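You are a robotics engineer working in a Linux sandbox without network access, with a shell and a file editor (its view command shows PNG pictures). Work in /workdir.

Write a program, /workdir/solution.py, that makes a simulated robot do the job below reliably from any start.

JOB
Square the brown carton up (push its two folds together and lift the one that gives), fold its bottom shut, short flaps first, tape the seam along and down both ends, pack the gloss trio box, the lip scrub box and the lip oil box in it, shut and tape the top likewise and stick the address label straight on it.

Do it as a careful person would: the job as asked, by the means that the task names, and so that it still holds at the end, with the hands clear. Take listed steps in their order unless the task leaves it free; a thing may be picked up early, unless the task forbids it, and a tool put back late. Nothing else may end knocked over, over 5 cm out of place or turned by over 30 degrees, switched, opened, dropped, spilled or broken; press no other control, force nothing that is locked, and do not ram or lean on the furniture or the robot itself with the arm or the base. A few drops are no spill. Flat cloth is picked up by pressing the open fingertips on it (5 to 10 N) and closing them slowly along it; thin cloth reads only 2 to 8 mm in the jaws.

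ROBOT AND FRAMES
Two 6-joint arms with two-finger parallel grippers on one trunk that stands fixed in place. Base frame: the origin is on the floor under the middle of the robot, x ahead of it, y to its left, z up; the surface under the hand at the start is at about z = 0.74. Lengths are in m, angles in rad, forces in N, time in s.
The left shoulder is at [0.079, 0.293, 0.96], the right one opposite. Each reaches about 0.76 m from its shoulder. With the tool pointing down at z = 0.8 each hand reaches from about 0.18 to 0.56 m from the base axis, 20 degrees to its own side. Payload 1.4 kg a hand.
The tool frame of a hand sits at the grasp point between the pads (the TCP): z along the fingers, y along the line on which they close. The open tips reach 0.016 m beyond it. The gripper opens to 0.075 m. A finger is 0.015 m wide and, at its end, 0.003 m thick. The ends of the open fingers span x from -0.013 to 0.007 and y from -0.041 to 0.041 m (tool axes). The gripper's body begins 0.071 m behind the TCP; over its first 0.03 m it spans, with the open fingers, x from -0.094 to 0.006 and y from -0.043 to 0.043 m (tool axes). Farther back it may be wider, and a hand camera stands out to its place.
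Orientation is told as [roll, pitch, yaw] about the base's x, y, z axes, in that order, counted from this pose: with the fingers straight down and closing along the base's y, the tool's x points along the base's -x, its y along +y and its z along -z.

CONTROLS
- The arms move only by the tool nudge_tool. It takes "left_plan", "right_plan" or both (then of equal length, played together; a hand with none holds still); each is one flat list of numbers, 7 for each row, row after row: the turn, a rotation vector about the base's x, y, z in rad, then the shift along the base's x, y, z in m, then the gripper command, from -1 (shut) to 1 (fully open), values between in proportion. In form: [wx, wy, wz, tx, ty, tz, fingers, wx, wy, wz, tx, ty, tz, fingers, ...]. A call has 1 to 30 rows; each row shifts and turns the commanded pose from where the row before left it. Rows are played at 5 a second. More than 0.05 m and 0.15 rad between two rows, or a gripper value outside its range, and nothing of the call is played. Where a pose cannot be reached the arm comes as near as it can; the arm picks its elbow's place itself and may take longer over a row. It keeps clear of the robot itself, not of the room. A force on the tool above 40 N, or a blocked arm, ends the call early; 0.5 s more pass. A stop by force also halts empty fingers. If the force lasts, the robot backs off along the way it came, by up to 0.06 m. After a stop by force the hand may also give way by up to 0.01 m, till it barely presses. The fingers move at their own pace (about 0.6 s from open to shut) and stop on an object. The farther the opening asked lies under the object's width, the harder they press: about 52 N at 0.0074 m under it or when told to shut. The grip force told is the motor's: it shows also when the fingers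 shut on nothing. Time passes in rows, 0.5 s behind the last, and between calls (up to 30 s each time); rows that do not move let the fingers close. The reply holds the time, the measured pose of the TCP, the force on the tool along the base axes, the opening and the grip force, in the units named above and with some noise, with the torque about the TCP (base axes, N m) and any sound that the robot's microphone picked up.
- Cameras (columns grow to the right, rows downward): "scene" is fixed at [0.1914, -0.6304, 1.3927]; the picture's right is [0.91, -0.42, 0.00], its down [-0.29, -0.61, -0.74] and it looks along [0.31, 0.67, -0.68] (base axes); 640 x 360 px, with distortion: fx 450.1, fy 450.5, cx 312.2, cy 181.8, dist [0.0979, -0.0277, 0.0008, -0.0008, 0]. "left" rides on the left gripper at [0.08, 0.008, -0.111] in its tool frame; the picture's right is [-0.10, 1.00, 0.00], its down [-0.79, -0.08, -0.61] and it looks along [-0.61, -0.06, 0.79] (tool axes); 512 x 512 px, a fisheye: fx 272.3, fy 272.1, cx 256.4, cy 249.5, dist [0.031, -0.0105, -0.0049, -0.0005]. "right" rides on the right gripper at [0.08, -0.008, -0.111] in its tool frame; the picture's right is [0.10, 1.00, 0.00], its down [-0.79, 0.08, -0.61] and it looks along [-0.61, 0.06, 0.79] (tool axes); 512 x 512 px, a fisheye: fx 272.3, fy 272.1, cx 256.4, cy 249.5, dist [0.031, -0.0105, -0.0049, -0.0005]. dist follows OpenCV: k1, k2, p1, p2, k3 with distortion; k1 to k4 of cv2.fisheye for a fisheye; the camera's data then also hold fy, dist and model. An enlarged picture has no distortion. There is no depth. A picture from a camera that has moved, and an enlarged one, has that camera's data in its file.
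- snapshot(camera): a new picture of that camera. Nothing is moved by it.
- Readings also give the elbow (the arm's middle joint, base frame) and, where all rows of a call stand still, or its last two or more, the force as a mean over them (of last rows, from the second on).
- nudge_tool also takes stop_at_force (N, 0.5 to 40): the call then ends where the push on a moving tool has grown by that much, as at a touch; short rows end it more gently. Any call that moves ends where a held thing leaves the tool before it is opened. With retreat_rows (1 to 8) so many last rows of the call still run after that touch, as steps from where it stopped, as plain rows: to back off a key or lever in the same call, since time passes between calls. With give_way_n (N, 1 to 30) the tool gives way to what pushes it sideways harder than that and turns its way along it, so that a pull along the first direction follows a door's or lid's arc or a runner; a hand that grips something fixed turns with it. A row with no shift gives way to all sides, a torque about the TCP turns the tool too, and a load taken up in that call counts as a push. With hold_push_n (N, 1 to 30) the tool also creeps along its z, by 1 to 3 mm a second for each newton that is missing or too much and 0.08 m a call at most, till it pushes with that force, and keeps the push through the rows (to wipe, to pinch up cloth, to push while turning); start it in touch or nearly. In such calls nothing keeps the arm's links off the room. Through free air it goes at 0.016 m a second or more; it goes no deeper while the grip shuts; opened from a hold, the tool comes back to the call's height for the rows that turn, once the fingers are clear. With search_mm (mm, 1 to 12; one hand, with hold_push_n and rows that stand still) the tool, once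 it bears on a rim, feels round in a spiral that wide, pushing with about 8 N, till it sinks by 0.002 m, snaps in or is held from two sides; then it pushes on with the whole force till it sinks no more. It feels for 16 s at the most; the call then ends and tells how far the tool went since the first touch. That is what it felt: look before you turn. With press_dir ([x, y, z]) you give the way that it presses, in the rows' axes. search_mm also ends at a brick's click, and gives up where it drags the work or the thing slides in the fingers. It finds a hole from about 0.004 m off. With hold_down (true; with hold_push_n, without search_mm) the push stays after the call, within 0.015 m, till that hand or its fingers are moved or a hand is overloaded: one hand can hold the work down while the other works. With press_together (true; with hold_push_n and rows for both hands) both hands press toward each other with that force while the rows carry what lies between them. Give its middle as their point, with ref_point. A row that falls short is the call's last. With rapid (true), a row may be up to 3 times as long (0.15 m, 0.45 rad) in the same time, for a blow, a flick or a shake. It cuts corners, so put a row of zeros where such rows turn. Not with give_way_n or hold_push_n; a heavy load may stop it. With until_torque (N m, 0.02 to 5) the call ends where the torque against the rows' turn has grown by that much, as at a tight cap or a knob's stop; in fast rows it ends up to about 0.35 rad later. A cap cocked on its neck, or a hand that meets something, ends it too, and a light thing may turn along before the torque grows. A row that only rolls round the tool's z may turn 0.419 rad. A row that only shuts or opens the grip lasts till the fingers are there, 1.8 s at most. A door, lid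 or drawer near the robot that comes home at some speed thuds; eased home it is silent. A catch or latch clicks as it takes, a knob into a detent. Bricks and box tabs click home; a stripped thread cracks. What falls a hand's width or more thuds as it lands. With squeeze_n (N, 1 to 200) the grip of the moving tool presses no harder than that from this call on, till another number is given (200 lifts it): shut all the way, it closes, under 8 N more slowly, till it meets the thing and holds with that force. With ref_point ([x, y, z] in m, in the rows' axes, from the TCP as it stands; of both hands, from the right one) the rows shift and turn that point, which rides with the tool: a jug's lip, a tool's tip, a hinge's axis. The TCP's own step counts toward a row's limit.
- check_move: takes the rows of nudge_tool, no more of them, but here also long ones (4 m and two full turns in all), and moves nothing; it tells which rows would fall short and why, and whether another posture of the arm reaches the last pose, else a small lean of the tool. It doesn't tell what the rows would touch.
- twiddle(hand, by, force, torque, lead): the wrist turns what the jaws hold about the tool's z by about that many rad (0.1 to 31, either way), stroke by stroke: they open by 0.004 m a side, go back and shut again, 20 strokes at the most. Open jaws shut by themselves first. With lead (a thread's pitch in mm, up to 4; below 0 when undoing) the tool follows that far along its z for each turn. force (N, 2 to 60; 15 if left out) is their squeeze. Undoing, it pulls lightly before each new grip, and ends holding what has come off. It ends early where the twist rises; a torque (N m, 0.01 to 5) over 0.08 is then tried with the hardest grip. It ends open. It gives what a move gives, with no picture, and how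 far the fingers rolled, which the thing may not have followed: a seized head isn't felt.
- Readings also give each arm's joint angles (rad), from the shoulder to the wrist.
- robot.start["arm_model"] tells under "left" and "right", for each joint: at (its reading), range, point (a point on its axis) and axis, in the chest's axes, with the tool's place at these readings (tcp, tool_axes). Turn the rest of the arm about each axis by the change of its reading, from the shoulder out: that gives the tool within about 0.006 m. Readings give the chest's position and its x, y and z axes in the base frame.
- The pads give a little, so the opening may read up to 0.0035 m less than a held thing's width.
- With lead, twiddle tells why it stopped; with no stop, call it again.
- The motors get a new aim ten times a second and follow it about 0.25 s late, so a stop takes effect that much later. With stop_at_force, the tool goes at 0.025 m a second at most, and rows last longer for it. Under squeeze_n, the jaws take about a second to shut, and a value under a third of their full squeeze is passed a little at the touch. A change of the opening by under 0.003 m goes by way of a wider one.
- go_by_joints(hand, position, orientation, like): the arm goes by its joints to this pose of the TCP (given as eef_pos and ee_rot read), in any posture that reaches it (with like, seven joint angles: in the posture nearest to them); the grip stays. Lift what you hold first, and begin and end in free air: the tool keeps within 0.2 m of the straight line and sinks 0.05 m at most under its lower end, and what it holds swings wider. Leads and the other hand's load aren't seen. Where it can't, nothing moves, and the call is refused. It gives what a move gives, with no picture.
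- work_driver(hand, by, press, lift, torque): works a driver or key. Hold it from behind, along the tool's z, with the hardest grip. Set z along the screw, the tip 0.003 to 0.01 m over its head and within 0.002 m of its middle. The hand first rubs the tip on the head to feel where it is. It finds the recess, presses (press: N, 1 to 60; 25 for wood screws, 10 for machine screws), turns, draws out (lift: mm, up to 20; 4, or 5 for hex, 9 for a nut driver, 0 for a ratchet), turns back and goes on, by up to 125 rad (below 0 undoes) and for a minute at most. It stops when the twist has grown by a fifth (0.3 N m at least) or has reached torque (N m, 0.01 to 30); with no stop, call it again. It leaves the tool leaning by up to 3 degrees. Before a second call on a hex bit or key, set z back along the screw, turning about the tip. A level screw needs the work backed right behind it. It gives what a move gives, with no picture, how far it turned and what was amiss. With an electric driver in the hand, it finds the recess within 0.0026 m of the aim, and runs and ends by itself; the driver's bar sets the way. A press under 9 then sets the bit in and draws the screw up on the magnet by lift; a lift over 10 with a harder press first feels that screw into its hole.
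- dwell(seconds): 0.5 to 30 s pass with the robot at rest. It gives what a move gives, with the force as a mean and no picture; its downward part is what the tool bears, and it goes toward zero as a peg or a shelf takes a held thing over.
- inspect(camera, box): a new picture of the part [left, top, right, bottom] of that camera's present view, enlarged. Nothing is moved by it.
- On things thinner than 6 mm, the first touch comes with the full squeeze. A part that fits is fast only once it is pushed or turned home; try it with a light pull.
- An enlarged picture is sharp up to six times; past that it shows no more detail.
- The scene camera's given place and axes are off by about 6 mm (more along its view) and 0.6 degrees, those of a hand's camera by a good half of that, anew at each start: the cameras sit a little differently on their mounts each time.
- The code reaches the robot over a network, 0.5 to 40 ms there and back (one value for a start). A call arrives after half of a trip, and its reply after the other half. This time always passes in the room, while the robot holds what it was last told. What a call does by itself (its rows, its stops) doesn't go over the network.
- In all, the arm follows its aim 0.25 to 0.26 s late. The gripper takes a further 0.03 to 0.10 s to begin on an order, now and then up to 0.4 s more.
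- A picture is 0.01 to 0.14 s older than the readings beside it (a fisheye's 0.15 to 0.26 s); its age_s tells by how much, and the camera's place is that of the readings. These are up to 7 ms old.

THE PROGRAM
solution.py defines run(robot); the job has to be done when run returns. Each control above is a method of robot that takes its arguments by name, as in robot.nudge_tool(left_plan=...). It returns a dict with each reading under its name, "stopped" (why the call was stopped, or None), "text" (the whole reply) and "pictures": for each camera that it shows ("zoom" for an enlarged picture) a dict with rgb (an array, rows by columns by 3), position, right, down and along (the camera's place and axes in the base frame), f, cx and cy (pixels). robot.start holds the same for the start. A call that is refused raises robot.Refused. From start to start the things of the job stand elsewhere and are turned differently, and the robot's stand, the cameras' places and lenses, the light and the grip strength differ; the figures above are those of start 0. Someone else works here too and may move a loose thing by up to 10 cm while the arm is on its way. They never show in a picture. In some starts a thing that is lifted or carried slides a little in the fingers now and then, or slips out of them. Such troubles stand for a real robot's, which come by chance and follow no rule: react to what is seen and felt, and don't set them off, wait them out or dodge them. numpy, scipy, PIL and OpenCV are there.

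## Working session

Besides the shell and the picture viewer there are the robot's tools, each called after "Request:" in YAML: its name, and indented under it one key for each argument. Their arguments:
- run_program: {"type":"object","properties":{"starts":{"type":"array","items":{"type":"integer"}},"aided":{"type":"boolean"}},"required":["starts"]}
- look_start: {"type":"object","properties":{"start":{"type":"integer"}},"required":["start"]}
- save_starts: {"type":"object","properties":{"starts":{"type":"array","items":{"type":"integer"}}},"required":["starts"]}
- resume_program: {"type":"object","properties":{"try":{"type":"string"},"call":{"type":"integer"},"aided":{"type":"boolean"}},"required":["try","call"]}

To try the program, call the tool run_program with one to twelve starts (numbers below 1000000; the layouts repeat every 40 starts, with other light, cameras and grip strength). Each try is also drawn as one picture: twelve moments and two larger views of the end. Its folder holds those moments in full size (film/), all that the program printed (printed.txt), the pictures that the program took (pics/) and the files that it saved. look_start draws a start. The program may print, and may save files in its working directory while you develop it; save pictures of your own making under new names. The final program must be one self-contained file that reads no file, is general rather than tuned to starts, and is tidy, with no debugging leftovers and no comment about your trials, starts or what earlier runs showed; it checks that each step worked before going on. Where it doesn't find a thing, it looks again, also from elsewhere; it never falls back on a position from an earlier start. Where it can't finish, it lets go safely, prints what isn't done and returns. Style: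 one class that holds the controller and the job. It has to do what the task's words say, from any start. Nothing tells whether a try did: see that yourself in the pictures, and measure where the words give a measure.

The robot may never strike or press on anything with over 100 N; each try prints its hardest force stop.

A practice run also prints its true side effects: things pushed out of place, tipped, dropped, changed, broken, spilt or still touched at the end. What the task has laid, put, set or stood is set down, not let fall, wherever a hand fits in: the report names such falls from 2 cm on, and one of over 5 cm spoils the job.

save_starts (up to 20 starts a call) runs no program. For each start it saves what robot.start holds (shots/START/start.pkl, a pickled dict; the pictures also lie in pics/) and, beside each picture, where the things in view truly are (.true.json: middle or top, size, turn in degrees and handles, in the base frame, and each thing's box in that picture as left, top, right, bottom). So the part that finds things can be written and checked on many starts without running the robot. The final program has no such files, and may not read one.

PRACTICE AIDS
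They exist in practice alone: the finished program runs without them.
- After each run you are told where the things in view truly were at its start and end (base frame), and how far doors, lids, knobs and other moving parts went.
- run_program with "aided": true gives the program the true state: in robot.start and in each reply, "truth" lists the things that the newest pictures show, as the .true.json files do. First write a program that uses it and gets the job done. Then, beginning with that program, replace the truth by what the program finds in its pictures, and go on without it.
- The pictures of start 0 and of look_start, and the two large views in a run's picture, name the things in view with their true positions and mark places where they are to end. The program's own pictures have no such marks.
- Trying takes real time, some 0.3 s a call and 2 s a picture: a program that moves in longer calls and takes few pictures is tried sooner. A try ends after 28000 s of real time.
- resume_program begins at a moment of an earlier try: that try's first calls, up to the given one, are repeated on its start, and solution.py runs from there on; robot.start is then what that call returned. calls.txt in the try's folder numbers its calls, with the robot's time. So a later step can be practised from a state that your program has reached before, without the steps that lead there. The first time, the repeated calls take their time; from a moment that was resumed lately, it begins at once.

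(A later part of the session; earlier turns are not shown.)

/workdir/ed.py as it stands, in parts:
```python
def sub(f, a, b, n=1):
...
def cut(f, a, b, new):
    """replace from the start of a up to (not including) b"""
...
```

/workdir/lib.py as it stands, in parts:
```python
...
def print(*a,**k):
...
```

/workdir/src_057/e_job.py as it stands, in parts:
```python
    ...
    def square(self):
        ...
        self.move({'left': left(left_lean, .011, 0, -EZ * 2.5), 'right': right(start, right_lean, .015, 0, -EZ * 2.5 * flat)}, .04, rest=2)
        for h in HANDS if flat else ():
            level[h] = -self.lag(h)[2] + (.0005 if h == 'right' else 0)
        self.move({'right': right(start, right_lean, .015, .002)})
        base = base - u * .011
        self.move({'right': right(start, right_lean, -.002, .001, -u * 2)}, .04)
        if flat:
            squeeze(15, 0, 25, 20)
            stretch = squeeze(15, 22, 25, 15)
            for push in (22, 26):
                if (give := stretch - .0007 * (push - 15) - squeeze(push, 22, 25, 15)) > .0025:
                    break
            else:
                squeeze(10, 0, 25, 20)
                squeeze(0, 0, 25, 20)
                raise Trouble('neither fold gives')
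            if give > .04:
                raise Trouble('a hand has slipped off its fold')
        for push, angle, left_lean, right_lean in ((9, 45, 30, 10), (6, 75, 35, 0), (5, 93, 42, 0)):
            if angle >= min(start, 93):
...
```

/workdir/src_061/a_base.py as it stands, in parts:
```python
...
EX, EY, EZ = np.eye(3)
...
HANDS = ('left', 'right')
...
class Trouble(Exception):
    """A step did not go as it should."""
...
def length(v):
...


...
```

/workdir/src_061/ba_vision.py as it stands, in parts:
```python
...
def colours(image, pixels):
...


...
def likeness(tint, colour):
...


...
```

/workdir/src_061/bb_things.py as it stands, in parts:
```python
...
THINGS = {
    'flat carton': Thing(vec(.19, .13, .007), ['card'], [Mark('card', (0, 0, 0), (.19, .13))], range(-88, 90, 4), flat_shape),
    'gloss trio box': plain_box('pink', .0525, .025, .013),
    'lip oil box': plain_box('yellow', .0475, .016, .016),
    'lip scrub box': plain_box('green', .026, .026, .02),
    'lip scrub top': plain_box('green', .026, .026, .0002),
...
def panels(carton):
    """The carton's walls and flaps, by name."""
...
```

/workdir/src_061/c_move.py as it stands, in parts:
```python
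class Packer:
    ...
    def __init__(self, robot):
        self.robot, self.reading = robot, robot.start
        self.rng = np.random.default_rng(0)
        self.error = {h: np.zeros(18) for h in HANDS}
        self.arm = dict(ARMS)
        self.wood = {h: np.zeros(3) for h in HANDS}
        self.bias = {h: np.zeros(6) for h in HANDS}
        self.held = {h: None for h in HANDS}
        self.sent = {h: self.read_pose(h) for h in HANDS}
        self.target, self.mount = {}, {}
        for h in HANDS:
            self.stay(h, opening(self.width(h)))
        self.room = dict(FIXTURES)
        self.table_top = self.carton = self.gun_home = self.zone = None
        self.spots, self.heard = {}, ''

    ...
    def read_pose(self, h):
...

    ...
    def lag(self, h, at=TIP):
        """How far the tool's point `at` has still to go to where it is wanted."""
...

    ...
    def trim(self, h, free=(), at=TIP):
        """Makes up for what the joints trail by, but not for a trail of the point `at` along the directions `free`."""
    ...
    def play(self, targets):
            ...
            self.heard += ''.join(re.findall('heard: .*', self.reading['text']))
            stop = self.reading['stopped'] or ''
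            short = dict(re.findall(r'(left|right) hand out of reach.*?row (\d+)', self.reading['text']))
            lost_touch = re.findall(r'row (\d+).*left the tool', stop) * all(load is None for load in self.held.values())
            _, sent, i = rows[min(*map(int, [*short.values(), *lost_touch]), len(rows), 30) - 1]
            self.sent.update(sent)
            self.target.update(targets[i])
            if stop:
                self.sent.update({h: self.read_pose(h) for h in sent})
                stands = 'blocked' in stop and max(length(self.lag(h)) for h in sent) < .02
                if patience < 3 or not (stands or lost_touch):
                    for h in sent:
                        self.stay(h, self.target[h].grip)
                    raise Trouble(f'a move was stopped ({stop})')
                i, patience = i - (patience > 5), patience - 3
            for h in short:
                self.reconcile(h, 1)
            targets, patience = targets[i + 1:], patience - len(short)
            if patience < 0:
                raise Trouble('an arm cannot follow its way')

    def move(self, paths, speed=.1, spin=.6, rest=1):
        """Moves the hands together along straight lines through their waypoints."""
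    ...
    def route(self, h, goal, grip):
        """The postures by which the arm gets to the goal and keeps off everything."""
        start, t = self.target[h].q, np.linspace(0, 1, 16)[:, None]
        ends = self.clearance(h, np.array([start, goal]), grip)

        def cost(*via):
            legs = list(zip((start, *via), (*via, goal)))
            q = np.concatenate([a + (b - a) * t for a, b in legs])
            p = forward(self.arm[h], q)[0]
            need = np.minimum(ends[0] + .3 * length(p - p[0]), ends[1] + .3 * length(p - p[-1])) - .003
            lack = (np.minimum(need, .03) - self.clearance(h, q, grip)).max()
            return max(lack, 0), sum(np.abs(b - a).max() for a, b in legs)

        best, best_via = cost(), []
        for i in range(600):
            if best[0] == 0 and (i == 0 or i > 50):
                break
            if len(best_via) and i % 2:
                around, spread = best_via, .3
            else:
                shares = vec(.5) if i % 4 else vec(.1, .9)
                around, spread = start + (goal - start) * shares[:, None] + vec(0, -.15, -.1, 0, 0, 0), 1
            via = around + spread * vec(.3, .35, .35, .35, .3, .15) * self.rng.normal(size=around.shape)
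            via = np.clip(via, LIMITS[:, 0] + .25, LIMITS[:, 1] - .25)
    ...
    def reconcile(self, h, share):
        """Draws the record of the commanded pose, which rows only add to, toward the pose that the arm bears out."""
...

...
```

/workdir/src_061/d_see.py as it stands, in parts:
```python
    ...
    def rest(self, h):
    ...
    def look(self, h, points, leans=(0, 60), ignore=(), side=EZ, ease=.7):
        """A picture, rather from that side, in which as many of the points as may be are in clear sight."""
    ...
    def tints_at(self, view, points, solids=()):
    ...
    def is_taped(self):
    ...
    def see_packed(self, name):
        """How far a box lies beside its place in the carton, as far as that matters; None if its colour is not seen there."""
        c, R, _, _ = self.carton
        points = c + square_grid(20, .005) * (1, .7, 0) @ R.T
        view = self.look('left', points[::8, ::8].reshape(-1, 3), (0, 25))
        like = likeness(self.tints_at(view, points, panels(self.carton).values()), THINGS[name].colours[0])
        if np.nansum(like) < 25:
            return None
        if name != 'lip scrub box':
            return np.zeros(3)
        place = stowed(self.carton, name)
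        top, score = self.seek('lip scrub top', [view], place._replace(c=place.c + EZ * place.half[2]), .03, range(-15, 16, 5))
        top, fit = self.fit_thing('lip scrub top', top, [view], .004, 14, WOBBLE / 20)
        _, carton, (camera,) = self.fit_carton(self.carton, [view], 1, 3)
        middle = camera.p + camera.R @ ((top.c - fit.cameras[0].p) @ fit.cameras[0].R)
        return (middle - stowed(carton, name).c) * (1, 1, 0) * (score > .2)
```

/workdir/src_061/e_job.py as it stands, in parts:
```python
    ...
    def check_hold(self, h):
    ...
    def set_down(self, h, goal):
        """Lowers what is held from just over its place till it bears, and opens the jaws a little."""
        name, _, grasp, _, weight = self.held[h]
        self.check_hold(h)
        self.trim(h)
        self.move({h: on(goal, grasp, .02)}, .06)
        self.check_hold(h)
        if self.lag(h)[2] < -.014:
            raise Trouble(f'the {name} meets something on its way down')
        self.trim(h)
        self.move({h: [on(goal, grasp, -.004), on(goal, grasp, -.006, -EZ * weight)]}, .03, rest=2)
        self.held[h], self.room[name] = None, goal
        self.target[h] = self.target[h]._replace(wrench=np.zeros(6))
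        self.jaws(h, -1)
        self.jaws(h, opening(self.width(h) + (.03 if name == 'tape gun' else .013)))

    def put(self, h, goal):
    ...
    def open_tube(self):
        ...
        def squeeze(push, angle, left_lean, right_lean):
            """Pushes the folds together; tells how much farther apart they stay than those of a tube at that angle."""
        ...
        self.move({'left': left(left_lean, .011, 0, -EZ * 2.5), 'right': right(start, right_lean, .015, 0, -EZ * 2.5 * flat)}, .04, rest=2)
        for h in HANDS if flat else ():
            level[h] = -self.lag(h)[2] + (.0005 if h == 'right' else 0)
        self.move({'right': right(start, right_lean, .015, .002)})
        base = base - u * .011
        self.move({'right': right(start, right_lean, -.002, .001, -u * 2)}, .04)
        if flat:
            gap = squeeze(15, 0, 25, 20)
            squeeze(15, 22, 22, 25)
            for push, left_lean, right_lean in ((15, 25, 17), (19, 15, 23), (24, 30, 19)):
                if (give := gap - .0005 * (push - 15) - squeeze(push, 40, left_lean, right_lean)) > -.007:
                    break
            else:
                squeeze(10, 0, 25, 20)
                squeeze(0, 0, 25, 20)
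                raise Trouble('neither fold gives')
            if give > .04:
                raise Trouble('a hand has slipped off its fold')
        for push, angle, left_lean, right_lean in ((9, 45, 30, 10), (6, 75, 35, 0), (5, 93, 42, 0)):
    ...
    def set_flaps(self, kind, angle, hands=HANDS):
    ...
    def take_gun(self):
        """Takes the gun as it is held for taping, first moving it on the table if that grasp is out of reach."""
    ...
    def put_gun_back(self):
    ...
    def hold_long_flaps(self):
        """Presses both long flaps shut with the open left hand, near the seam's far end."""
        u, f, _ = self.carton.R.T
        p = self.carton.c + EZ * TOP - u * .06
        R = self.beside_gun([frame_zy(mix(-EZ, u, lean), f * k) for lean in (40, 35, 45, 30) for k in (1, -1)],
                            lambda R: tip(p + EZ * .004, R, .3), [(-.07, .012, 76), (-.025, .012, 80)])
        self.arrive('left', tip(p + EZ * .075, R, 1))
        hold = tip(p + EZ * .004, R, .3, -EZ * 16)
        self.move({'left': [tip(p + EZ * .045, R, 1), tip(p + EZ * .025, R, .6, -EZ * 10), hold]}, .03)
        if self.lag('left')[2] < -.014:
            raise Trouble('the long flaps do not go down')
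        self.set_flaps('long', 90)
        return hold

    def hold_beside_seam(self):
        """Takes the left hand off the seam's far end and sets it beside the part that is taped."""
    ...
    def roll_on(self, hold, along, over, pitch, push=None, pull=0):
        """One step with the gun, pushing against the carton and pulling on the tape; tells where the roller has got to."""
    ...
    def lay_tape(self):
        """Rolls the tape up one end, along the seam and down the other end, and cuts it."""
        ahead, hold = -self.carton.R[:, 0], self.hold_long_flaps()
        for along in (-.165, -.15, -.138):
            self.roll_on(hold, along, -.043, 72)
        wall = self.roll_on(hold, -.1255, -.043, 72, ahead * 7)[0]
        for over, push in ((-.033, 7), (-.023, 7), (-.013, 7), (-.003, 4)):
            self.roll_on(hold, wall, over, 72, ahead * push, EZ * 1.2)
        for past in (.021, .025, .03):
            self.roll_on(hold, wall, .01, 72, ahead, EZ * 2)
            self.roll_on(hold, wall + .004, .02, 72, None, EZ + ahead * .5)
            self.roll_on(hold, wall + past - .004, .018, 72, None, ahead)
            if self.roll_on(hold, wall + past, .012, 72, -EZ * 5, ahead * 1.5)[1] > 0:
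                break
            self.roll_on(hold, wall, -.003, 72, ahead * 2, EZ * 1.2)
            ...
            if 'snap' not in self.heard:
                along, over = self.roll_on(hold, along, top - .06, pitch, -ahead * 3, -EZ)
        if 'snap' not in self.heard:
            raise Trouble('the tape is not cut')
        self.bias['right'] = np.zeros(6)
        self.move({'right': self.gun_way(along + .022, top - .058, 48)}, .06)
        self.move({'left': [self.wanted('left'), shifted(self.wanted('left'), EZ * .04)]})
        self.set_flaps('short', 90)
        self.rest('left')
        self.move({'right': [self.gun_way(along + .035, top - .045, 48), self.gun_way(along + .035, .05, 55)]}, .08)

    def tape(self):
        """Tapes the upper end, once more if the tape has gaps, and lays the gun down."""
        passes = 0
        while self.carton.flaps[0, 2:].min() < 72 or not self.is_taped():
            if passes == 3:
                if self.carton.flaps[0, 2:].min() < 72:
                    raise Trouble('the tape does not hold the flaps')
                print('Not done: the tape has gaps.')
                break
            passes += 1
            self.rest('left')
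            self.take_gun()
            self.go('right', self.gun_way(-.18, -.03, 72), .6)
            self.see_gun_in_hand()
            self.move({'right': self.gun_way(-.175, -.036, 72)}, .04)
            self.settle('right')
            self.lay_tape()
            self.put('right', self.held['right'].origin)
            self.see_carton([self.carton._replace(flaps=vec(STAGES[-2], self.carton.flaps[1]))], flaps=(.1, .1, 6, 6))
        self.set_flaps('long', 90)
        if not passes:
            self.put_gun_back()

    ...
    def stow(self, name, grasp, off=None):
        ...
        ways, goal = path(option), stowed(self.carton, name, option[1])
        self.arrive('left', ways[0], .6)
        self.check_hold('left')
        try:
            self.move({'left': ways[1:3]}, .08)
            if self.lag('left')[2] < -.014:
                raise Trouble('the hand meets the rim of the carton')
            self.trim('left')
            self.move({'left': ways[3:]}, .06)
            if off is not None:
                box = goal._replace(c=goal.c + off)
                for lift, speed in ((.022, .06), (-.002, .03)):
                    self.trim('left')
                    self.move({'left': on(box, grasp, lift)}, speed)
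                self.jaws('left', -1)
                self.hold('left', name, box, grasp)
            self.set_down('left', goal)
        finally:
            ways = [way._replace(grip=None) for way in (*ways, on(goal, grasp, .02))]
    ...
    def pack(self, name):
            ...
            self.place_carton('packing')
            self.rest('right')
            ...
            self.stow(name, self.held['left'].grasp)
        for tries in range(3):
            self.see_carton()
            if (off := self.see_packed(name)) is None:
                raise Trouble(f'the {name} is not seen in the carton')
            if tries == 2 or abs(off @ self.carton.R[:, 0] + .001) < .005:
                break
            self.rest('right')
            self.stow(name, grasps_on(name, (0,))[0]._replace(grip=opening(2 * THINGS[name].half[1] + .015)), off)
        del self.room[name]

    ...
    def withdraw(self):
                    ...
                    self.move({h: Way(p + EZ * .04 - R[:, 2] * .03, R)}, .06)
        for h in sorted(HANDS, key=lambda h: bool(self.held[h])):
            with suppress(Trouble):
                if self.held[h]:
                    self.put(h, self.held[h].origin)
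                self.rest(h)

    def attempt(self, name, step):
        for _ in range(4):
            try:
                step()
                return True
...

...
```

```bash
cd /workdir && cat ed.py && cat > p7.py <<'EOF'
from ed import *
# play: both hands are reset by a stop; loads sag when that happens
sub('m', """                self.sent.update({h: self.read_pose(h) for h in sent})
                stands = 'blocked' in stop and max(length(self.lag(h)) for h in sent) < .02
                if patience < 3 or not (stands or lost_touch):
                    for h in sent:
""", """                self.sent = {h: self.read_pose(h) for h in HANDS}
                stands = 'blocked' in stop and all(length(self.lag(h)) < (.05 if self.held[h] else .02) for h in sent)
                if patience < 3 or not (stands or lost_touch):
                    for h in HANDS:
""")
sub('m', """            for h in short:
                self.reconcile(h, 1)
""", """            for h in short:
                self.bias[h] = np.zeros(6)
                self.reconcile(h, 1)
""")
sub('m', '''        """The postures by which the arm gets to the goal and keeps off everything."""''',
 '''        """The postures by which the arm gets to the goal and keeps off everything; a load is carried low."""''')
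sub('m', "sum(np.abs(b - a).max() for a, b in legs)\n", "sum(np.abs(b - a).max() for a, b in legs) + (5 * p[:, 2].max() if self.held[h] else 0)\n")
sub('m', "(i == 0 or i > 50):", "(i == 0 or i > (200 if self.held[h] else 50)):")
sub('m', "self.spots, self.heard = {}, ''", "self.spots, self.heard, self.passes = {}, '', 0")
# set_down
sub('j', """        if self.lag(h)[2] < -.014:
            raise Trouble(f'the {name} meets something on its way down')
        self.trim(h)
""", """        self.trim(h, [EZ] if self.lag(h)[2] < -.012 else [])
""")
sub('j', """            self.move({'left': ways[3:]}, .06)
""", """            self.move({'left': ways[3:]}, .06)
            if self.lag('left')[2] < -.014:
                raise Trouble(f'the {name} meets something on its way down')
""")
# squaring
cut('j', "            squeeze(15, 22, 22, 25)\n", "                if (give :=", """            squeeze(15, 22, 25, 15)
            squeeze(23, 22, 25, 15)
            for push, left_lean, right_lean in ((15, 27, 12), (19, 22, 16), (22, 27, 20)):
""")
# tape
sub('j', """        wall = self.roll_on(hold, -.1255, -.043, 72, ahead * 7)[0]
""", """        wall = -.1255
        for _ in range(3):
            wall = self.roll_on(hold, wall, -.044, 72, ahead * 7)[0]
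""")
cut('j', "        passes = 0\n        while", "            self.rest('left')\n            self.take_gun()", """        for tries in range(3):
            if self.carton.flaps[0, 2:].min() > 72:
                if self.is_taped():
                    break
                if self.passes > 1:
                    print('Not done: the tape has gaps.')
                    break
""")
sub('j', """            self.lay_tape()
""", """            self.passes += 1
            self.lay_tape()
""")
sub('j', """        self.set_flaps('long', 90)
        if not passes:
            self.put_gun_back()
""", """        else:
            raise Trouble('the tape does not hold')
        self.set_flaps('long', 90)
        if not tries:
            self.put_gun_back()
        self.passes = 0
""")
# withdraw
cut('j', "        for h in sorted(HANDS, key=lambda h: bool(self.held[h])):", "    def attempt", """        for h in sorted(HANDS, key=lambda h: bool(self.held[h])):
            for _ in range(3):
                with suppress(Trouble):
                    self.check_hold(h)
                    if self.held[h]:
                        self.put(h, self.held[h].origin)
                    self.rest(h)
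                    break

""")
sub('j', "    def attempt(self, name, step):\n        for _ in range(4):", "    def attempt(self, name, step):\n        for _ in range(7):")
sub('s', """        view = self.look('left', points[::8, ::8].reshape(-1, 3), (0, 25))
        like = likeness(self.tints_at(view, points, panels(self.carton).values()), THINGS[name].colours[0])
        if np.nansum(like) < 25:
            return None
""", """        for side in (0, -1, 1):
            view = self.look('left', points[::8, ::8].reshape(-1, 3), (0, 25), side=EZ + R[:, 1] * side)
            if np.nansum(likeness(self.tints_at(view, points, panels(self.carton).values()), THINGS[name].colours[0])) > 25:
                break
        else:
            return None
""")
EOF
python3 p7.py && ./b.sh 99 && sed -n '/if flat:/,/for push, angle/p' src/e_job.py; sed -n 199,224p src/bb_things.py; cat dr.sh
```

```text
def sub(f, a, b, n=1):
    f='/workdir/src/'+{'a':'a_base','v':'ba_vision','t':'bb_things','m':'c_move','s':'d_see','j':'e_job','z':'z_dev'}[f]+'.py'
    s=open(f).read(); assert s.count(a)>=1, (f,a); assert n==0 or s.count(a)==1, ('many',f,a); open(f,'w').write(s.replace(a,b))
def cut(f, a, b, new):
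    """replace from the start of a up to (not including) b"""
    f='/workdir/src/'+{'a':'a_base','v':'ba_vision','t':'bb_things','m':'c_move','s':'d_see','j':'e_job','z':'z_dev'}[f]+'.py'
    s=open(f).read(); assert s.count(a)==1,(a,s.count(a)); i=s.index(a); k=s.index(b,i+1); open(f,'w').write(s[:i]+new+s[k:])
        if flat:
            gap = squeeze(15, 0, 25, 20)
            squeeze(15, 22, 25, 15)
            squeeze(23, 22, 25, 15)
            for push, left_lean, right_lean in ((15, 27, 12), (19, 22, 16), (22, 27, 20)):
                if (give := gap - .0005 * (push - 15) - squeeze(push, 40, left_lean, right_lean)) > -.007:
                    break
            else:
                squeeze(10, 0, 25, 20)
                squeeze(0, 0, 25, 20)
                raise Trouble('neither fold gives')
            if give > .04:
                raise Trouble('a hand has slipped off its fold')
        for push, angle, left_lean, right_lean in ((9, 45, 30, 10), (6, 75, 35, 0), (5, 93, 42, 0)):
# Balls that cover the flat carton, and these with the room that squaring it up takes.
FLAT_BALLS = np.array([[x, y, 0, .06] for x in np.linspace(-.15, .15, 5) for y in (-.09, 0, .09)])
SQUARING_BALLS = np.vstack([FLAT_BALLS, [[-.225, y, 0, .07] for y in (-.085, .085)], [[-.28, .045, .04, .07], [.2, 0, 0, .07]]])
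ACROSS, ASLANT = -90, -32
# Where a kind of work is best done: a place or that of other work, the carton's yaw, balls that cover the room that it takes,
# the least distance from the table's edge, and the greatest from the left arm's root.
Work = namedtuple('Work', 'wish yaw balls margin reach')
WORK = {'squaring': Work((.41, -.14), ACROSS, SQUARING_BALLS, .11, 1),
        'short flaps': Work((.39, -.01), ACROSS, np.array([[0, 0, 0, .17]]), .095, 1),
        'long flaps': Work((.42, -.04), ASLANT, np.array([[0, 0, 0, .19]]), .13, 1),
        'packing': Work('short flaps', ACROSS, np.array([[x, y, 0, .06] for x in (-.075, .075) for y in (-.045, .045)]), .085, .445)}
# The table, as far as it might reach, and the robot's own trunk.
FIXTURES = {'table': block((.6, 0, TABLE - .1), (1, 2, .1)), 'trunk': block((-.025, 0, .86), (.197, .425, .025)),
            'mast': block((-.1, 0, 1.3), (.08, .08, .5))}
# Where each hand works most easily.
HANDY = {'left': vec(.35, .26, TABLE), 'right': vec(.4, -.46, TABLE)}
# The leans of the hand that packs a box, of the hand that only moves it, and of one that pinches a flap.
UPRIGHT = (0, 4, -4)
LEANING = UPRIGHT + (15, -15, 25, -25, 35, -35, 45, -45)
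PINCH_LEANS = (0, -15, 15, -30, 30, -45, 45, -60, 60)
# Where each box lies in the carton: across it, and over its floor.
STOWAGE = {'gloss trio box': (-.028, 0), 'lip scrub box': (-.034, .026), 'lip oil box': (.034, 0)}
# Azimuth and pitch of the pictures that give the overview.
GLANCES = {'left': ((-40, 3), (-45, 44), (0, 14), (-10, 44)), 'right': ((-35, 8), (-25, 42), (20, 34), (45, 5))}
FURTHER_GLANCES = {'left': ((-70, 25), (-25, 25), (15, 0)), 'right': ((-5, 15), (50, 25), (75, 0))}

#!/bin/sh
# two dry runs in parallel: dr.sh "1 3" "6 9"
export OMP_NUM_THREADS=1; cd /workdir
timeout 560 python3 dry.py $1 > v/d1.txt 2>&1 &
timeout 560 python3 dry.py $2 > v/d2.txt 2>&1; wait; cat v/d1.txt v/d2.txt | cut -c1-190
```

Request:
run_program:
  starts: [417,418,419,420,421,422,423,424,425,426,427,428]
  aided: true

```text
start 417: the program ran to its end; ended at 1630 s after 729 calls; force stops 0; side effects: none; picture: runs/062_start417/film.png
truly, at the start (base frame, m): brown carton middle [0.531, -0.18, 0.742], turned -109.0 degrees; gloss trio box middle [0.454, 0.128, 0.753], turned -91.0 degrees; brown carton inside top [0.489, -0.166, 0.823], turned -109.0 degrees; lip scrub box middle [0.617, 0.225, 0.76], turned -46.0 degrees; lip oil box middle [0.462, 0.256, 0.756], turned -45.0 degrees; address label middle [0.686, 0.094, 0.815], turned -85.0 degrees; brown carton front bottom flap middle [0.444, -0.151, 0.742], turned to 0.0 degrees (shut 90.0, open 0.0); brown carton left bottom flap middle [0.458, -0.123, 0.748], turned to 0.0 degrees (shut 90.0, open 0.0); brown carton back bottom flap middle [0.394, -0.302, 0.751], turned to 0.0 degrees (shut 90.0, open 0.0); brown carton right bottom flap middle [0.388, -0.332, 0.745], turned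 to -0.0 degrees (shut 90.0, open 0.0); brown carton left wall middle [0.541, -0.151, 0.748], turned to 2.0 degrees (shut 90.0, open 0.0); brown carton back wall middle [0.48, -0.331, 0.751], turned to 178.0 degrees (shut 90.0, open 0.0); brown carton right wall middle [0.471, -0.36, 0.745], turned to 2.0 degrees (shut 90.0, open 0.0); label feeder middle [0.712, 0.097, 0.777], turned -85.0 degrees; brown carton left top flap middle [0.624, -0.179, 0.748], turned to 0.0 degrees (shut 90.0, open 0.0); brown carton front top flap middle [0.618, -0.209, 0.742], turned to 0.0 degrees (shut 90.0, open 0.0)
truly, at the end (base frame, m): brown carton middle [0.423, -0.177, 0.792], turned 149.0 degrees; address label middle [0.482, -0.074, 0.845], turned -121.0 degrees; brown carton front top flap middle [0.444, -0.142, 0.843], turned to 90.3 degrees (shut 90.0, open 0.0); red tape gun middle [0.526, -0.564, 0.769], turned 10.0 degrees; brown carton left top flap middle [0.524, -0.143, 0.837], turned to 93.6 degrees (shut 90.0, open 0.0); brown carton right top flap middle [0.403, -0.067, 0.837], turned to 93.3 degrees (shut 90.0, open 0.0); brown carton right wall middle [0.367, -0.048, 0.792], turned to 88.1 degrees (shut 90.0, open 0.0); brown carton left wall middle [0.559, -0.162, 0.792], turned to 88.1 degrees (shut 90.0, open 0.0); brown carton back top flap middle [0.482, -0.068, 0.843], turned to 90.4 degrees (shut 90.0, open 0.0); brown carton back wall middle [0.503, -0.033, 0.792], turned to 91.9 degrees (shut 90.0, open 0.0)
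truly, parts that move: brown carton front bottom flap turns from 90 (shut) to 0 (open) degrees: 0 at the start, -1.7 to 90.5 on the way, 90 at the end; brown carton left bottom flap turns from 90 (shut) to 0 (open) degrees: 0 at the start, 0 to 157.7 on the way, 89.7 at the end; brown carton back bottom flap turns from 90 (shut) to 0 (open) degrees: 0 at the start, -4.3 to 90.4 on the way, 90 at the end; brown carton right bottom flap turns from 90 (shut) to 0 (open) degrees: -0 at the start, -0.1 to 155.4 on the way, 89.7 at the end; brown carton left wall turns from 90 (shut) to 0 (open) degrees: 2 at the start, 2 to 131.3 on the way, 88.1 at the end; brown carton back wall turns from 90 (shut) to 0 (open) degrees: 178 at the start, 48.7 to 178 on the way, 91.9 at the end; brown carton right wall turns from 90 (shut) to 0 (open) degrees: 2 at the start, 2 to 131.3 on the way, 88.1 at the end; brown carton left top flap turns from 90 (shut) to 0 (open) degrees: 0 at the start, -1 to 154.2 on the way, 93.6 at the end

start 418: the program ran to its end; ended at 2205 s after 1010 calls; force stops 0; side effects: none; picture: runs/062_start418/film.png
truly, at the start (base frame, m): brown carton middle [0.489, -0.156, 0.742], turned -79.0 degrees; gloss trio box middle [0.366, 0.065, 0.753], turned 1.0 degrees; brown carton inside top [0.445, -0.165, 0.823], turned -79.0 degrees; lip scrub box middle [0.351, 0.159, 0.76], turned 87.0 degrees; lip oil box middle [0.61, 0.286, 0.756], turned -161.0 degrees; address label middle [0.635, 0.141, 0.815], turned -78.0 degrees; brown carton left bottom flap middle [0.397, -0.144, 0.748], turned to 0.0 degrees (shut 90.0, open 0.0); brown carton front bottom flap middle [0.399, -0.174, 0.742], turned to 0.0 degrees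 (shut 90.0, open 0.0); brown carton left wall middle [0.483, -0.127, 0.748], turned to 2.0 degrees (shut 90.0, open 0.0); brown carton back bottom flap middle [0.431, -0.331, 0.751], turned to 0.0 degrees (shut 90.0, open 0.0); brown carton left top flap middle [0.569, -0.109, 0.748], turned to 0.0 degrees (shut 90.0, open 0.0); brown carton back wall middle [0.52, -0.313, 0.751], turned to 178.0 degrees (shut 90.0, open 0.0); brown carton front top flap middle [0.578, -0.138, 0.742], turned to 0.0 degrees (shut 90.0, open 0.0); brown carton back top flap middle [0.61, -0.295, 0.751], turned to 0.0 degrees (shut 90.0, open 0.0)
truly, at the end (base frame, m): brown carton middle [0.39, -0.156, 0.792], turned 149.0 degrees; address label middle [0.435, -0.053, 0.845], turned -120.0 degrees; red tape gun middle [0.508, -0.505, 0.769], turned 10.0 degrees; brown carton front top flap middle [0.411, -0.122, 0.843], turned to 90.2 degrees (shut 90.0, open 0.0); brown carton right top flap middle [0.37, -0.048, 0.839], turned to 90.0 degrees (shut 90.0, open 0.0); brown carton left top flap middle [0.491, -0.123, 0.839], turned to 90.0 degrees (shut 90.0, open 0.0); brown carton right wall middle [0.335, -0.027, 0.792], turned to 88.5 degrees (shut 90.0, open 0.0); brown carton back top flap middle [0.45, -0.049, 0.843], turned to 90.3 degrees (shut 90.0, open 0.0); brown carton back wall middle [0.472, -0.014, 0.792], turned to 91.5 degrees (shut 90.0, open 0.0); brown carton left wall middle [0.527, -0.143, 0.792], turned to 88.5 degrees (shut 90.0, open 0.0); brown carton front bottom flap middle [0.411, -0.122, 0.742], turned to 90.0 degrees (shut 90.0, open 0.0); label feeder middle [0.66, 0.147, 0.777], turned -78.0 degrees; brown carton back bottom flap middle [0.45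, -0.049, 0.742], turned to 90.0 degrees (shut 90.0, open 0.0)
truly, parts that move: brown carton left bottom flap turns from 90 (shut) to 0 (open) degrees: 0 at the start, -0.1 to 152.5 on the way, 89.7 at the end; brown carton front bottom flap turns from 90 (shut) to 0 (open) degrees: 0 at the start, -2.1 to 90.6 on the way, 90 at the end; brown carton left wall turns from 90 (shut) to 0 (open) degrees: 2 at the start, 2 to 130.2 on the way, 88.5 at the end; brown carton back bottom flap turns from 90 (shut) to 0 (open) degrees: 0 at the start, -3.6 to 90.4 on the way, 90 at the end; brown carton left top flap turns from 90 (shut) to 0 (open) degrees: 0 at the start, -0.5 to 147.9 on the way, 90 at the end; brown carton back wall turns from 90 (shut) to 0 (open) degrees: 178 at the start, 49.8 to 178 on the way, 91.5 at the end; brown carton front top flap turns from 90 (shut) to 0 (open) degrees: 0 at the start, -29.5 to 90.4 on the way, 90.2 at the end; brown carton back top flap turns from 90 (shut) to 0 (open) degrees: 0 at the start, -28.5 to 90.3 on the way, 90.3 at the end
Trying to find the things: the flat carton is not seen well enough to gauge the arms.
Trying to tape the bottom: the tape gun is held up.
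Trying to tape the bottom: the tape gun is held up.
Not done: the tape has gaps.

start 419: the program ran to its end; ended at 1677 s after 730 calls; force stops 0; side effects: none; picture: runs/062_start419/film.png
truly, at the start (base frame, m): brown carton middle [0.415, -0.136, 0.742], turned -84.0 degrees; gloss trio box middle [0.317, 0.209, 0.753], turned 23.0 degrees; brown carton inside top [0.371, -0.14, 0.823], turned -84.0 degrees; lip scrub box middle [0.55, 0.323, 0.76], turned 13.0 degrees; lip oil box middle [0.592, 0.201, 0.756], turned 9.0 degrees; address label middle [0.586, 0.091, 0.815], turned -91.0 degrees; brown carton left bottom flap middle [0.325, -0.115, 0.748], turned to 0.0 degrees (shut 90.0, open 0.0); brown carton front bottom flap middle [0.324, -0.145, 0.742], turned to 0.0 degrees (shut 90.0, open 0.0); brown carton left wall middle [0.412, -0.106, 0.748], turned to 2.0 degrees (shut 90.0, open 0.0); brown carton back bottom flap middle [0.341, -0.304, 0.751], turned to 0.0 degrees (shut 90.0, open 0.0); brown carton back wall middle [0.432, -0.295, 0.751], turned to 178.0 degrees (shut 90.0, open 0.0); brown carton left top flap middle [0.499, -0.097, 0.748], turned to 0.0 degrees (shut 90.0, open 0.0); brown carton front top flap middle [0.506, -0.126, 0.742], turned to 0.0 degrees (shut 90.0, open 0.0); brown carton back top flap middle [0.522, -0.285, 0.751], turned to 0.0 degrees (shut 90.0, open 0.0); label feeder middle [0.612, 0.091, 0.777], turned -91.0 degrees
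truly, at the end (base frame, m): brown carton middle [0.376, -0.193, 0.792], turned 148.0 degrees; address label middle [0.434, -0.092, 0.845], turned -122.0 degrees; brown carton front top flap middle [0.398, -0.159, 0.843], turned to 90.2 degrees (shut 90.0, open 0.0); brown carton left top flap middle [0.477, -0.162, 0.837], turned to 92.5 degrees (shut 90.0, open 0.0); red tape gun middle [0.485, -0.601, 0.769], turned 11.0 degrees; brown carton right top flap middle [0.358, -0.083, 0.839], turned to 90.7 degrees (shut 90.0, open 0.0); brown carton left wall middle [0.512, -0.182, 0.792], turned to 87.8 degrees (shut 90.0, open 0.0); brown carton back top flap middle [0.437, -0.086, 0.843], turned to 90.3 degrees (shut 90.0, open 0.0); brown carton right wall middle [0.323, -0.063, 0.792], turned to 87.8 degrees (shut 90.0, open 0.0); brown carton back wall middle [0.458, -0.052, 0.792], turned to 92.2 degrees (shut 90.0, open 0.0); label feeder middle [0.612, 0.091, 0.777], turned -92.0 degrees; brown carton back bottom flap middle [0.437, -0.086, 0.742], turned to 90.0 degrees (shut 90.0, open 0.0)
truly, parts that move: brown carton left bottom flap turns from 90 (shut) to 0 (open) degrees: 0 at the start, -0.1 to 156.6 on the way, 89.7 at the end; brown carton front bottom flap turns from 90 (shut) to 0 (open) degrees: 0 at the start, -0.9 to 90.5 on the way, 90 at the end; brown carton left wall turns from 90 (shut) to 0 (open) degrees: 2 at the start, 2 to 130.6 on the way, 87.8 at the end; brown carton back bottom flap turns from 90 (shut) to 0 (open) degrees: 0 at the start, -2.2 to 90.3 on the way, 90 at the end; brown carton back wall turns from 90 (shut) to 0 (open) degrees: 178 at the start, 49.4 to 178 on the way, 92.2 at the end; brown carton left top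 flap turns from 90 (shut) to 0 (open) degrees: 0 at the start, -0.9 to 153.1 on the way, 92.5 at the end; brown carton front top flap turns from 90 (shut) to 0 (open) degrees: 0 at the start, -33.4 to 90.4 on the way, 90.2 at the end; brown carton back top flap turns from 90 (shut) to 0 (open) degrees: 0 at the start, -31.2 to 90.3 on the way, 90.3 at the end
Trying to pack the gloss trio box: a move was stopped (stopped in row 9 (left hand): the held thing left the tool; the commanded pose is now the measured one).

start 420: the program ran to its end; ended at 1583 s after 678 calls; force stops 0; side effects: none; picture: runs/062_start420/film.png
truly, at the start (base frame, m): brown carton middle [0.41, -0.14, 0.742], turned -65.0 degrees; gloss trio box middle [0.302, 0.124, 0.753], turned -69.0 degrees; brown carton inside top [0.37, -0.159, 0.823], turned -65.0 degrees; lip scrub box middle [0.426, 0.282, 0.76], turned 23.0 degrees; lip oil box middle [0.414, 0.069, 0.756], turned -133.0 degrees; address label middle [0.579, 0.173, 0.815], turned -73.0 degrees; brown carton left bottom flap middle [0.318, -0.15, 0.748], turned to 0.0 degrees (shut 90.0, open 0.0); brown carton front bottom flap middle [0.327, -0.179, 0.742], turned to 0.0 degrees (shut 90.0, open 0.0); brown carton left wall middle [0.397, -0.113, 0.748], turned to 2.0 degrees (shut 90.0, open 0.0); label feeder middle [0.604, 0.18, 0.777], turned -73.0 degrees; brown carton back bottom flap middle [0.395, -0.324, 0.751], turned to 0.0 degrees (shut 90.0, open 0.0); brown carton left top flap middle [0.477, -0.076, 0.748], turned to 0.0 degrees (shut 90.0, open 0.0); brown carton front top flap middle [0.493, -0.102, 0.742], turned to 0.0 degrees (shut 90.0, open 0.0); brown carton back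 wall middle [0.477, -0.285, 0.751], turned to 178.0 degrees (shut 90.0, open 0.0); brown carton right bottom flap middle [0.411, -0.349, 0.745], turned to -0.0 degrees (shut 90.0, open 0.0); brown carton right wall middle [0.49, -0.313, 0.745], turned to 2.0 degrees (shut 90.0, open 0.0)
truly, at the end (base frame, m): brown carton middle [0.382, -0.149, 0.792], turned 148.0 degrees; address label middle [0.447, -0.052, 0.845], turned -123.0 degrees; red tape gun middle [0.431, -0.555, 0.769], turned 24.0 degrees; brown carton front top flap middle [0.404, -0.115, 0.843], turned to 90.2 degrees (shut 90.0, open 0.0); brown carton right top flap middle [0.364, -0.039, 0.838], turned to 91.3 degrees (shut 90.0, open 0.0); brown carton right wall middle [0.329, -0.019, 0.792], turned to 87.7 degrees (shut 90.0, open 0.0); brown carton left top flap middle [0.483, -0.118, 0.837], turned to 92.9 degrees (shut 90.0, open 0.0); brown carton back top flap middle [0.443, -0.042, 0.843], turned to 90.3 degrees (shut 90.0, open 0.0); label feeder middle [0.605, 0.18, 0.777], turned -73.0 degrees; brown carton back wall middle [0.464, -0.008, 0.792], turned to 92.3 degrees (shut 90.0, open 0.0); brown carton left wall middle [0.518, -0.138, 0.792], turned to 87.7 degrees (shut 90.0, open 0.0)
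truly, parts that move: brown carton left bottom flap turns from 90 (shut) to 0 (open) degrees: 0 at the start, 0 to 151.9 on the way, 89.7 at the end; brown carton front bottom flap turns from 90 (shut) to 0 (open) degrees: 0 at the start, -1.2 to 90.4 on the way, 90 at the end; brown carton left wall turns from 90 (shut) to 0 (open) degrees: 2 at the start, 2 to 135 on the way, 87.7 at the end; brown carton back bottom flap turns from 90 (shut) to 0 (open) degrees: 0 at the start, -4.7 to 90.4 on the way, 90 at the end; brown carton left top flap turns from 90 (shut) to 0 (open) degrees: 0 at the start, -0.4 to 153.1 on the way, 92.9 at the end; brown carton front top flap turns from 90 (shut) to 0 (open) degrees: 0 at the start, -34.6 to 90.4 on the way, 90.2 at the end; brown carton back wall turns from 90 (shut) to 0 (open) degrees: 178 at the start, 45 to 178 on the way, 92.3 at the end; brown carton right bottom flap turns from 90 (shut) to 0 (open) degrees: -0 at the start, -0 to 156 on the way, 89.7 at the end

start 421: the program ran to its end; ended at 1361 s after 592 calls; force stops 0; side effects: none; picture: runs/062_start421/film.png
truly, at the start (base frame, m): gloss trio box middle [0.665, 0.297, 0.753], turned 100.0 degrees; brown carton inside top [0.488, -0.13, 0.823], turned -126.0 degrees; lip scrub box middle [0.364, -0.062, 0.76], turned 128.0 degrees; lip oil box middle [0.41, 0.12, 0.756], turned -134.0 degrees; address label middle [0.639, 0.104, 0.815], turned -90.0 degrees; brown carton back bottom flap middle [0.356, -0.231, 0.751], turned to 0.0 degrees (shut 90.0, open 0.0); brown carton right bottom flap middle [0.342, -0.258, 0.745], turned to -0.0 degrees (shut 90.0, open 0.0); brown carton front bottom flap middle [0.45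, -0.102, 0.742], turned to 0.0 degrees (shut 90.0, open 0.0); brown carton left bottom flap middle [0.471, -0.08, 0.748], turned to 0.0 degrees (shut 90.0, open 0.0); brown carton back wall middle [0.43, -0.285, 0.751], turned to 178.0 degrees (shut 90.0, open 0.0); brown carton right wall middle [0.412, -0.31, 0.745], turned to 2.0 degrees (shut 90.0, open 0.0); brown carton left wall middle [0.542, -0.132, 0.748], turned to 2.0 degrees (shut 90.0, open 0.0); brown carton back top flap middle [0.504, -0.339, 0.751], turned to 0.0 degrees (shut 90.0, open 0.0); brown carton right top flap middle [0.483, -0.361, 0.745], turned to -0.0 degrees (shut 90.0, open 0.0); brown carton front top flap middle [0.598, -0.21, 0.742], turned to 0.0 degrees (shut 90.0, open 0.0); brown carton left top flap middle [0.613, -0.183, 0.748], turned to 0.0 degrees (shut 90.0, open 0.0)
truly, at the end (base frame, m): brown carton middle [0.294, 0.005, 0.792], turned 90.0 degrees; gloss trio box middle [0.499, 0.31, 0.765], turned 73.0 degrees; brown carton inside top [0.376, 0.005, 0.748], turned 90.0 degrees; lip scrub box middle [0.421, 0.335, 0.76], turned -100.0 degrees; lip oil box middle [0.337, 0.263, 0.756], turned 172.0 degrees; address label middle [0.639, 0.104, 0.815], turned -90.0 degrees; brown carton right top flap middle [0.375, 0.12, 0.88], turned to 0.4 degrees (shut 90.0, open 0.0); brown carton right wall middle [0.375, 0.12, 0.792], turned to 88.0 degrees (shut 90.0, open 0.0); red tape gun middle [0.414, -0.52, 0.769], turned 39.0 degrees; brown carton front top flap middle [0.284, 0.005, 0.882], turned to -14.8 degrees (shut 90.0, open 0.0); brown carton back top flap middle [0.468, 0.012, 0.882], turned to -14.2 degrees (shut 90.0, open 0.0); brown carton right bottom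 flap middle [0.377, 0.079, 0.747], turned to 91.4 degrees (shut 90.0, open 0.0); brown carton left top flap middle [0.377, -0.103, 0.88], turned to 0.5 degrees (shut 90.0, open 0.0); brown carton back wall middle [0.458, 0.011, 0.792], turned to 92.0 degrees (shut 90.0, open 0.0); brown carton front bottom flap middle [0.335, 0.005, 0.742], turned to 90.3 degrees (shut 90.0, open 0.0); brown carton left wall middle [0.377, -0.104, 0.792], turned to 88.0 degrees (shut 90.0, open 0.0)
truly, parts that move: brown carton back bottom flap turns from 90 (shut) to 0 (open) degrees: 0 at the start, -3.3 to 90.4 on the way, 90.2 at the end; brown carton right bottom flap turns from 90 (shut) to 0 (open) degrees: -0 at the start, -0 to 156.7 on the way, 91.4 at the end; brown carton front bottom flap turns from 90 (shut) to 0 (open) degrees: 0 at the start, -2.3 to 90.5 on the way, 90.3 at the end; brown carton left bottom flap turns from 90 (shut) to 0 (open) degrees: 0 at the start, 0 to 158.4 on the way, 92.8 at the end; brown carton back wall turns from 90 (shut) to 0 (open) degrees: 178 at the start, 45 to 178 on the way, 92 at the end; brown carton right wall turns from 90 (shut) to 0 (open) degrees: 2 at the start, 2 to 135 on the way, 88 at the end; brown carton left wall turns from 90 (shut) to 0 (open) degrees: 2 at the start, 2 to 135 on the way, 88 at the end; brown carton back top flap turns from 90 (shut) to 0 (open) degrees: 0 at the start, -30.5 to 4.9 on the way, -14.2 at the end
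Trying to pack the gloss trio box: the gloss trio box is not in the jaws.
Trying to pack the gloss trio box: the gloss trio box is not in the jaws.
Trying to pack the gloss trio box: the gloss trio box is not in the jaws.
Trying to pack the gloss trio box: the gloss trio box is not in the jaws.
Trying to pack the gloss trio box: the gloss trio box is not in the jaws.
Trying to pack the gloss trio box: the gloss trio box is not in the jaws.
Trying to pack the gloss trio box: the gloss trio box is not in the jaws.
Not done: pack the gloss trio box; pack the lip scrub box; pack the lip oil box; fold the top's short flaps; fold the top's long flaps; tape the top; put the tape gun back; stick the label on

start 422: the program ran to its end; ended at 1586 s after 699 calls; force stops 0; side effects: none; picture: runs/062_start422/film.png
truly, at the start (base frame, m): brown carton middle [0.47, -0.034, 0.742], turned -103.0 degrees; gloss trio box middle [0.311, 0.195, 0.753], turned 74.0 degrees; brown carton inside top [0.426, -0.024, 0.823], turned -103.0 degrees; lip scrub box middle [0.453, 0.29, 0.76], turned 32.0 degrees; lip oil box middle [0.478, 0.195, 0.756], turned -178.0 degrees; address label middle [0.643, 0.223, 0.815], turned -94.0 degrees; brown carton front bottom flap middle [0.381, -0.014, 0.742], turned to 0.0 degrees (shut 90.0, open 0.0); brown carton left bottom flap middle [0.391, 0.015, 0.748], turned to 0.0 degrees (shut 90.0, open 0.0); brown carton back bottom flap middle [0.345, -0.169, 0.751], turned to 0.0 degrees (shut 90.0, open 0.0); brown carton right bottom flap middle [0.342, -0.2, 0.745], turned to -0.0 degrees (shut 90.0, open 0.0); brown carton left wall middle [0.477, -0.005, 0.748], turned to 2.0 degrees (shut 90.0, open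 0.0); brown carton back wall middle [0.434, -0.19, 0.751], turned to 178.0 degrees (shut 90.0, open 0.0); brown carton right wall middle [0.427, -0.219, 0.745], turned to 2.0 degrees (shut 90.0, open 0.0); brown carton left top flap middle [0.562, -0.024, 0.748], turned to 0.0 degrees (shut 90.0, open 0.0); brown carton front top flap middle [0.559, -0.055, 0.742], turned to 0.0 degrees (shut 90.0, open 0.0); brown carton back top flap middle [0.523, -0.21, 0.751], turned to 0.0 degrees (shut 90.0, open 0.0)
truly, at the end (base frame, m): brown carton middle [0.378, -0.117, 0.792], turned 148.0 degrees; address label middle [0.434, -0.01, 0.845], turned -121.0 degrees; red tape gun middle [0.438, -0.531, 0.769], turned 26.0 degrees; brown carton right top flap middle [0.359, -0.007, 0.839], turned to 90.3 degrees (shut 90.0, open 0.0); brown carton right wall middle [0.324, 0.013, 0.792], turned to 87.7 degrees (shut 90.0, open 0.0); brown carton back top flap middle [0.438, -0.009, 0.843], turned to 90.2 degrees (shut 90.0, open 0.0); brown carton back wall middle [0.459, 0.025, 0.792], turned to 92.3 degrees (shut 90.0, open 0.0); brown carton front top flap middle [0.399, -0.082, 0.843], turned to 90.1 degrees (shut 90.0, open 0.0); brown carton back bottom flap middle [0.438, -0.009, 0.742], turned to 90.0 degrees (shut 90.0, open 0.0); brown carton left top flap middle [0.478, -0.085, 0.839], turned to 89.9 degrees (shut 90.0, open 0.0); label feeder middle [0.669, 0.221, 0.777], turned -94.0 degrees; brown carton left wall middle [0.514, -0.105, 0.792], turned to 87.7 degrees (shut 90.0, open 0.0); brown carton front bottom flap middle [0.4, -0.082, 0.742], turned to 90.0 degrees (shut 90.0, open 0.0)
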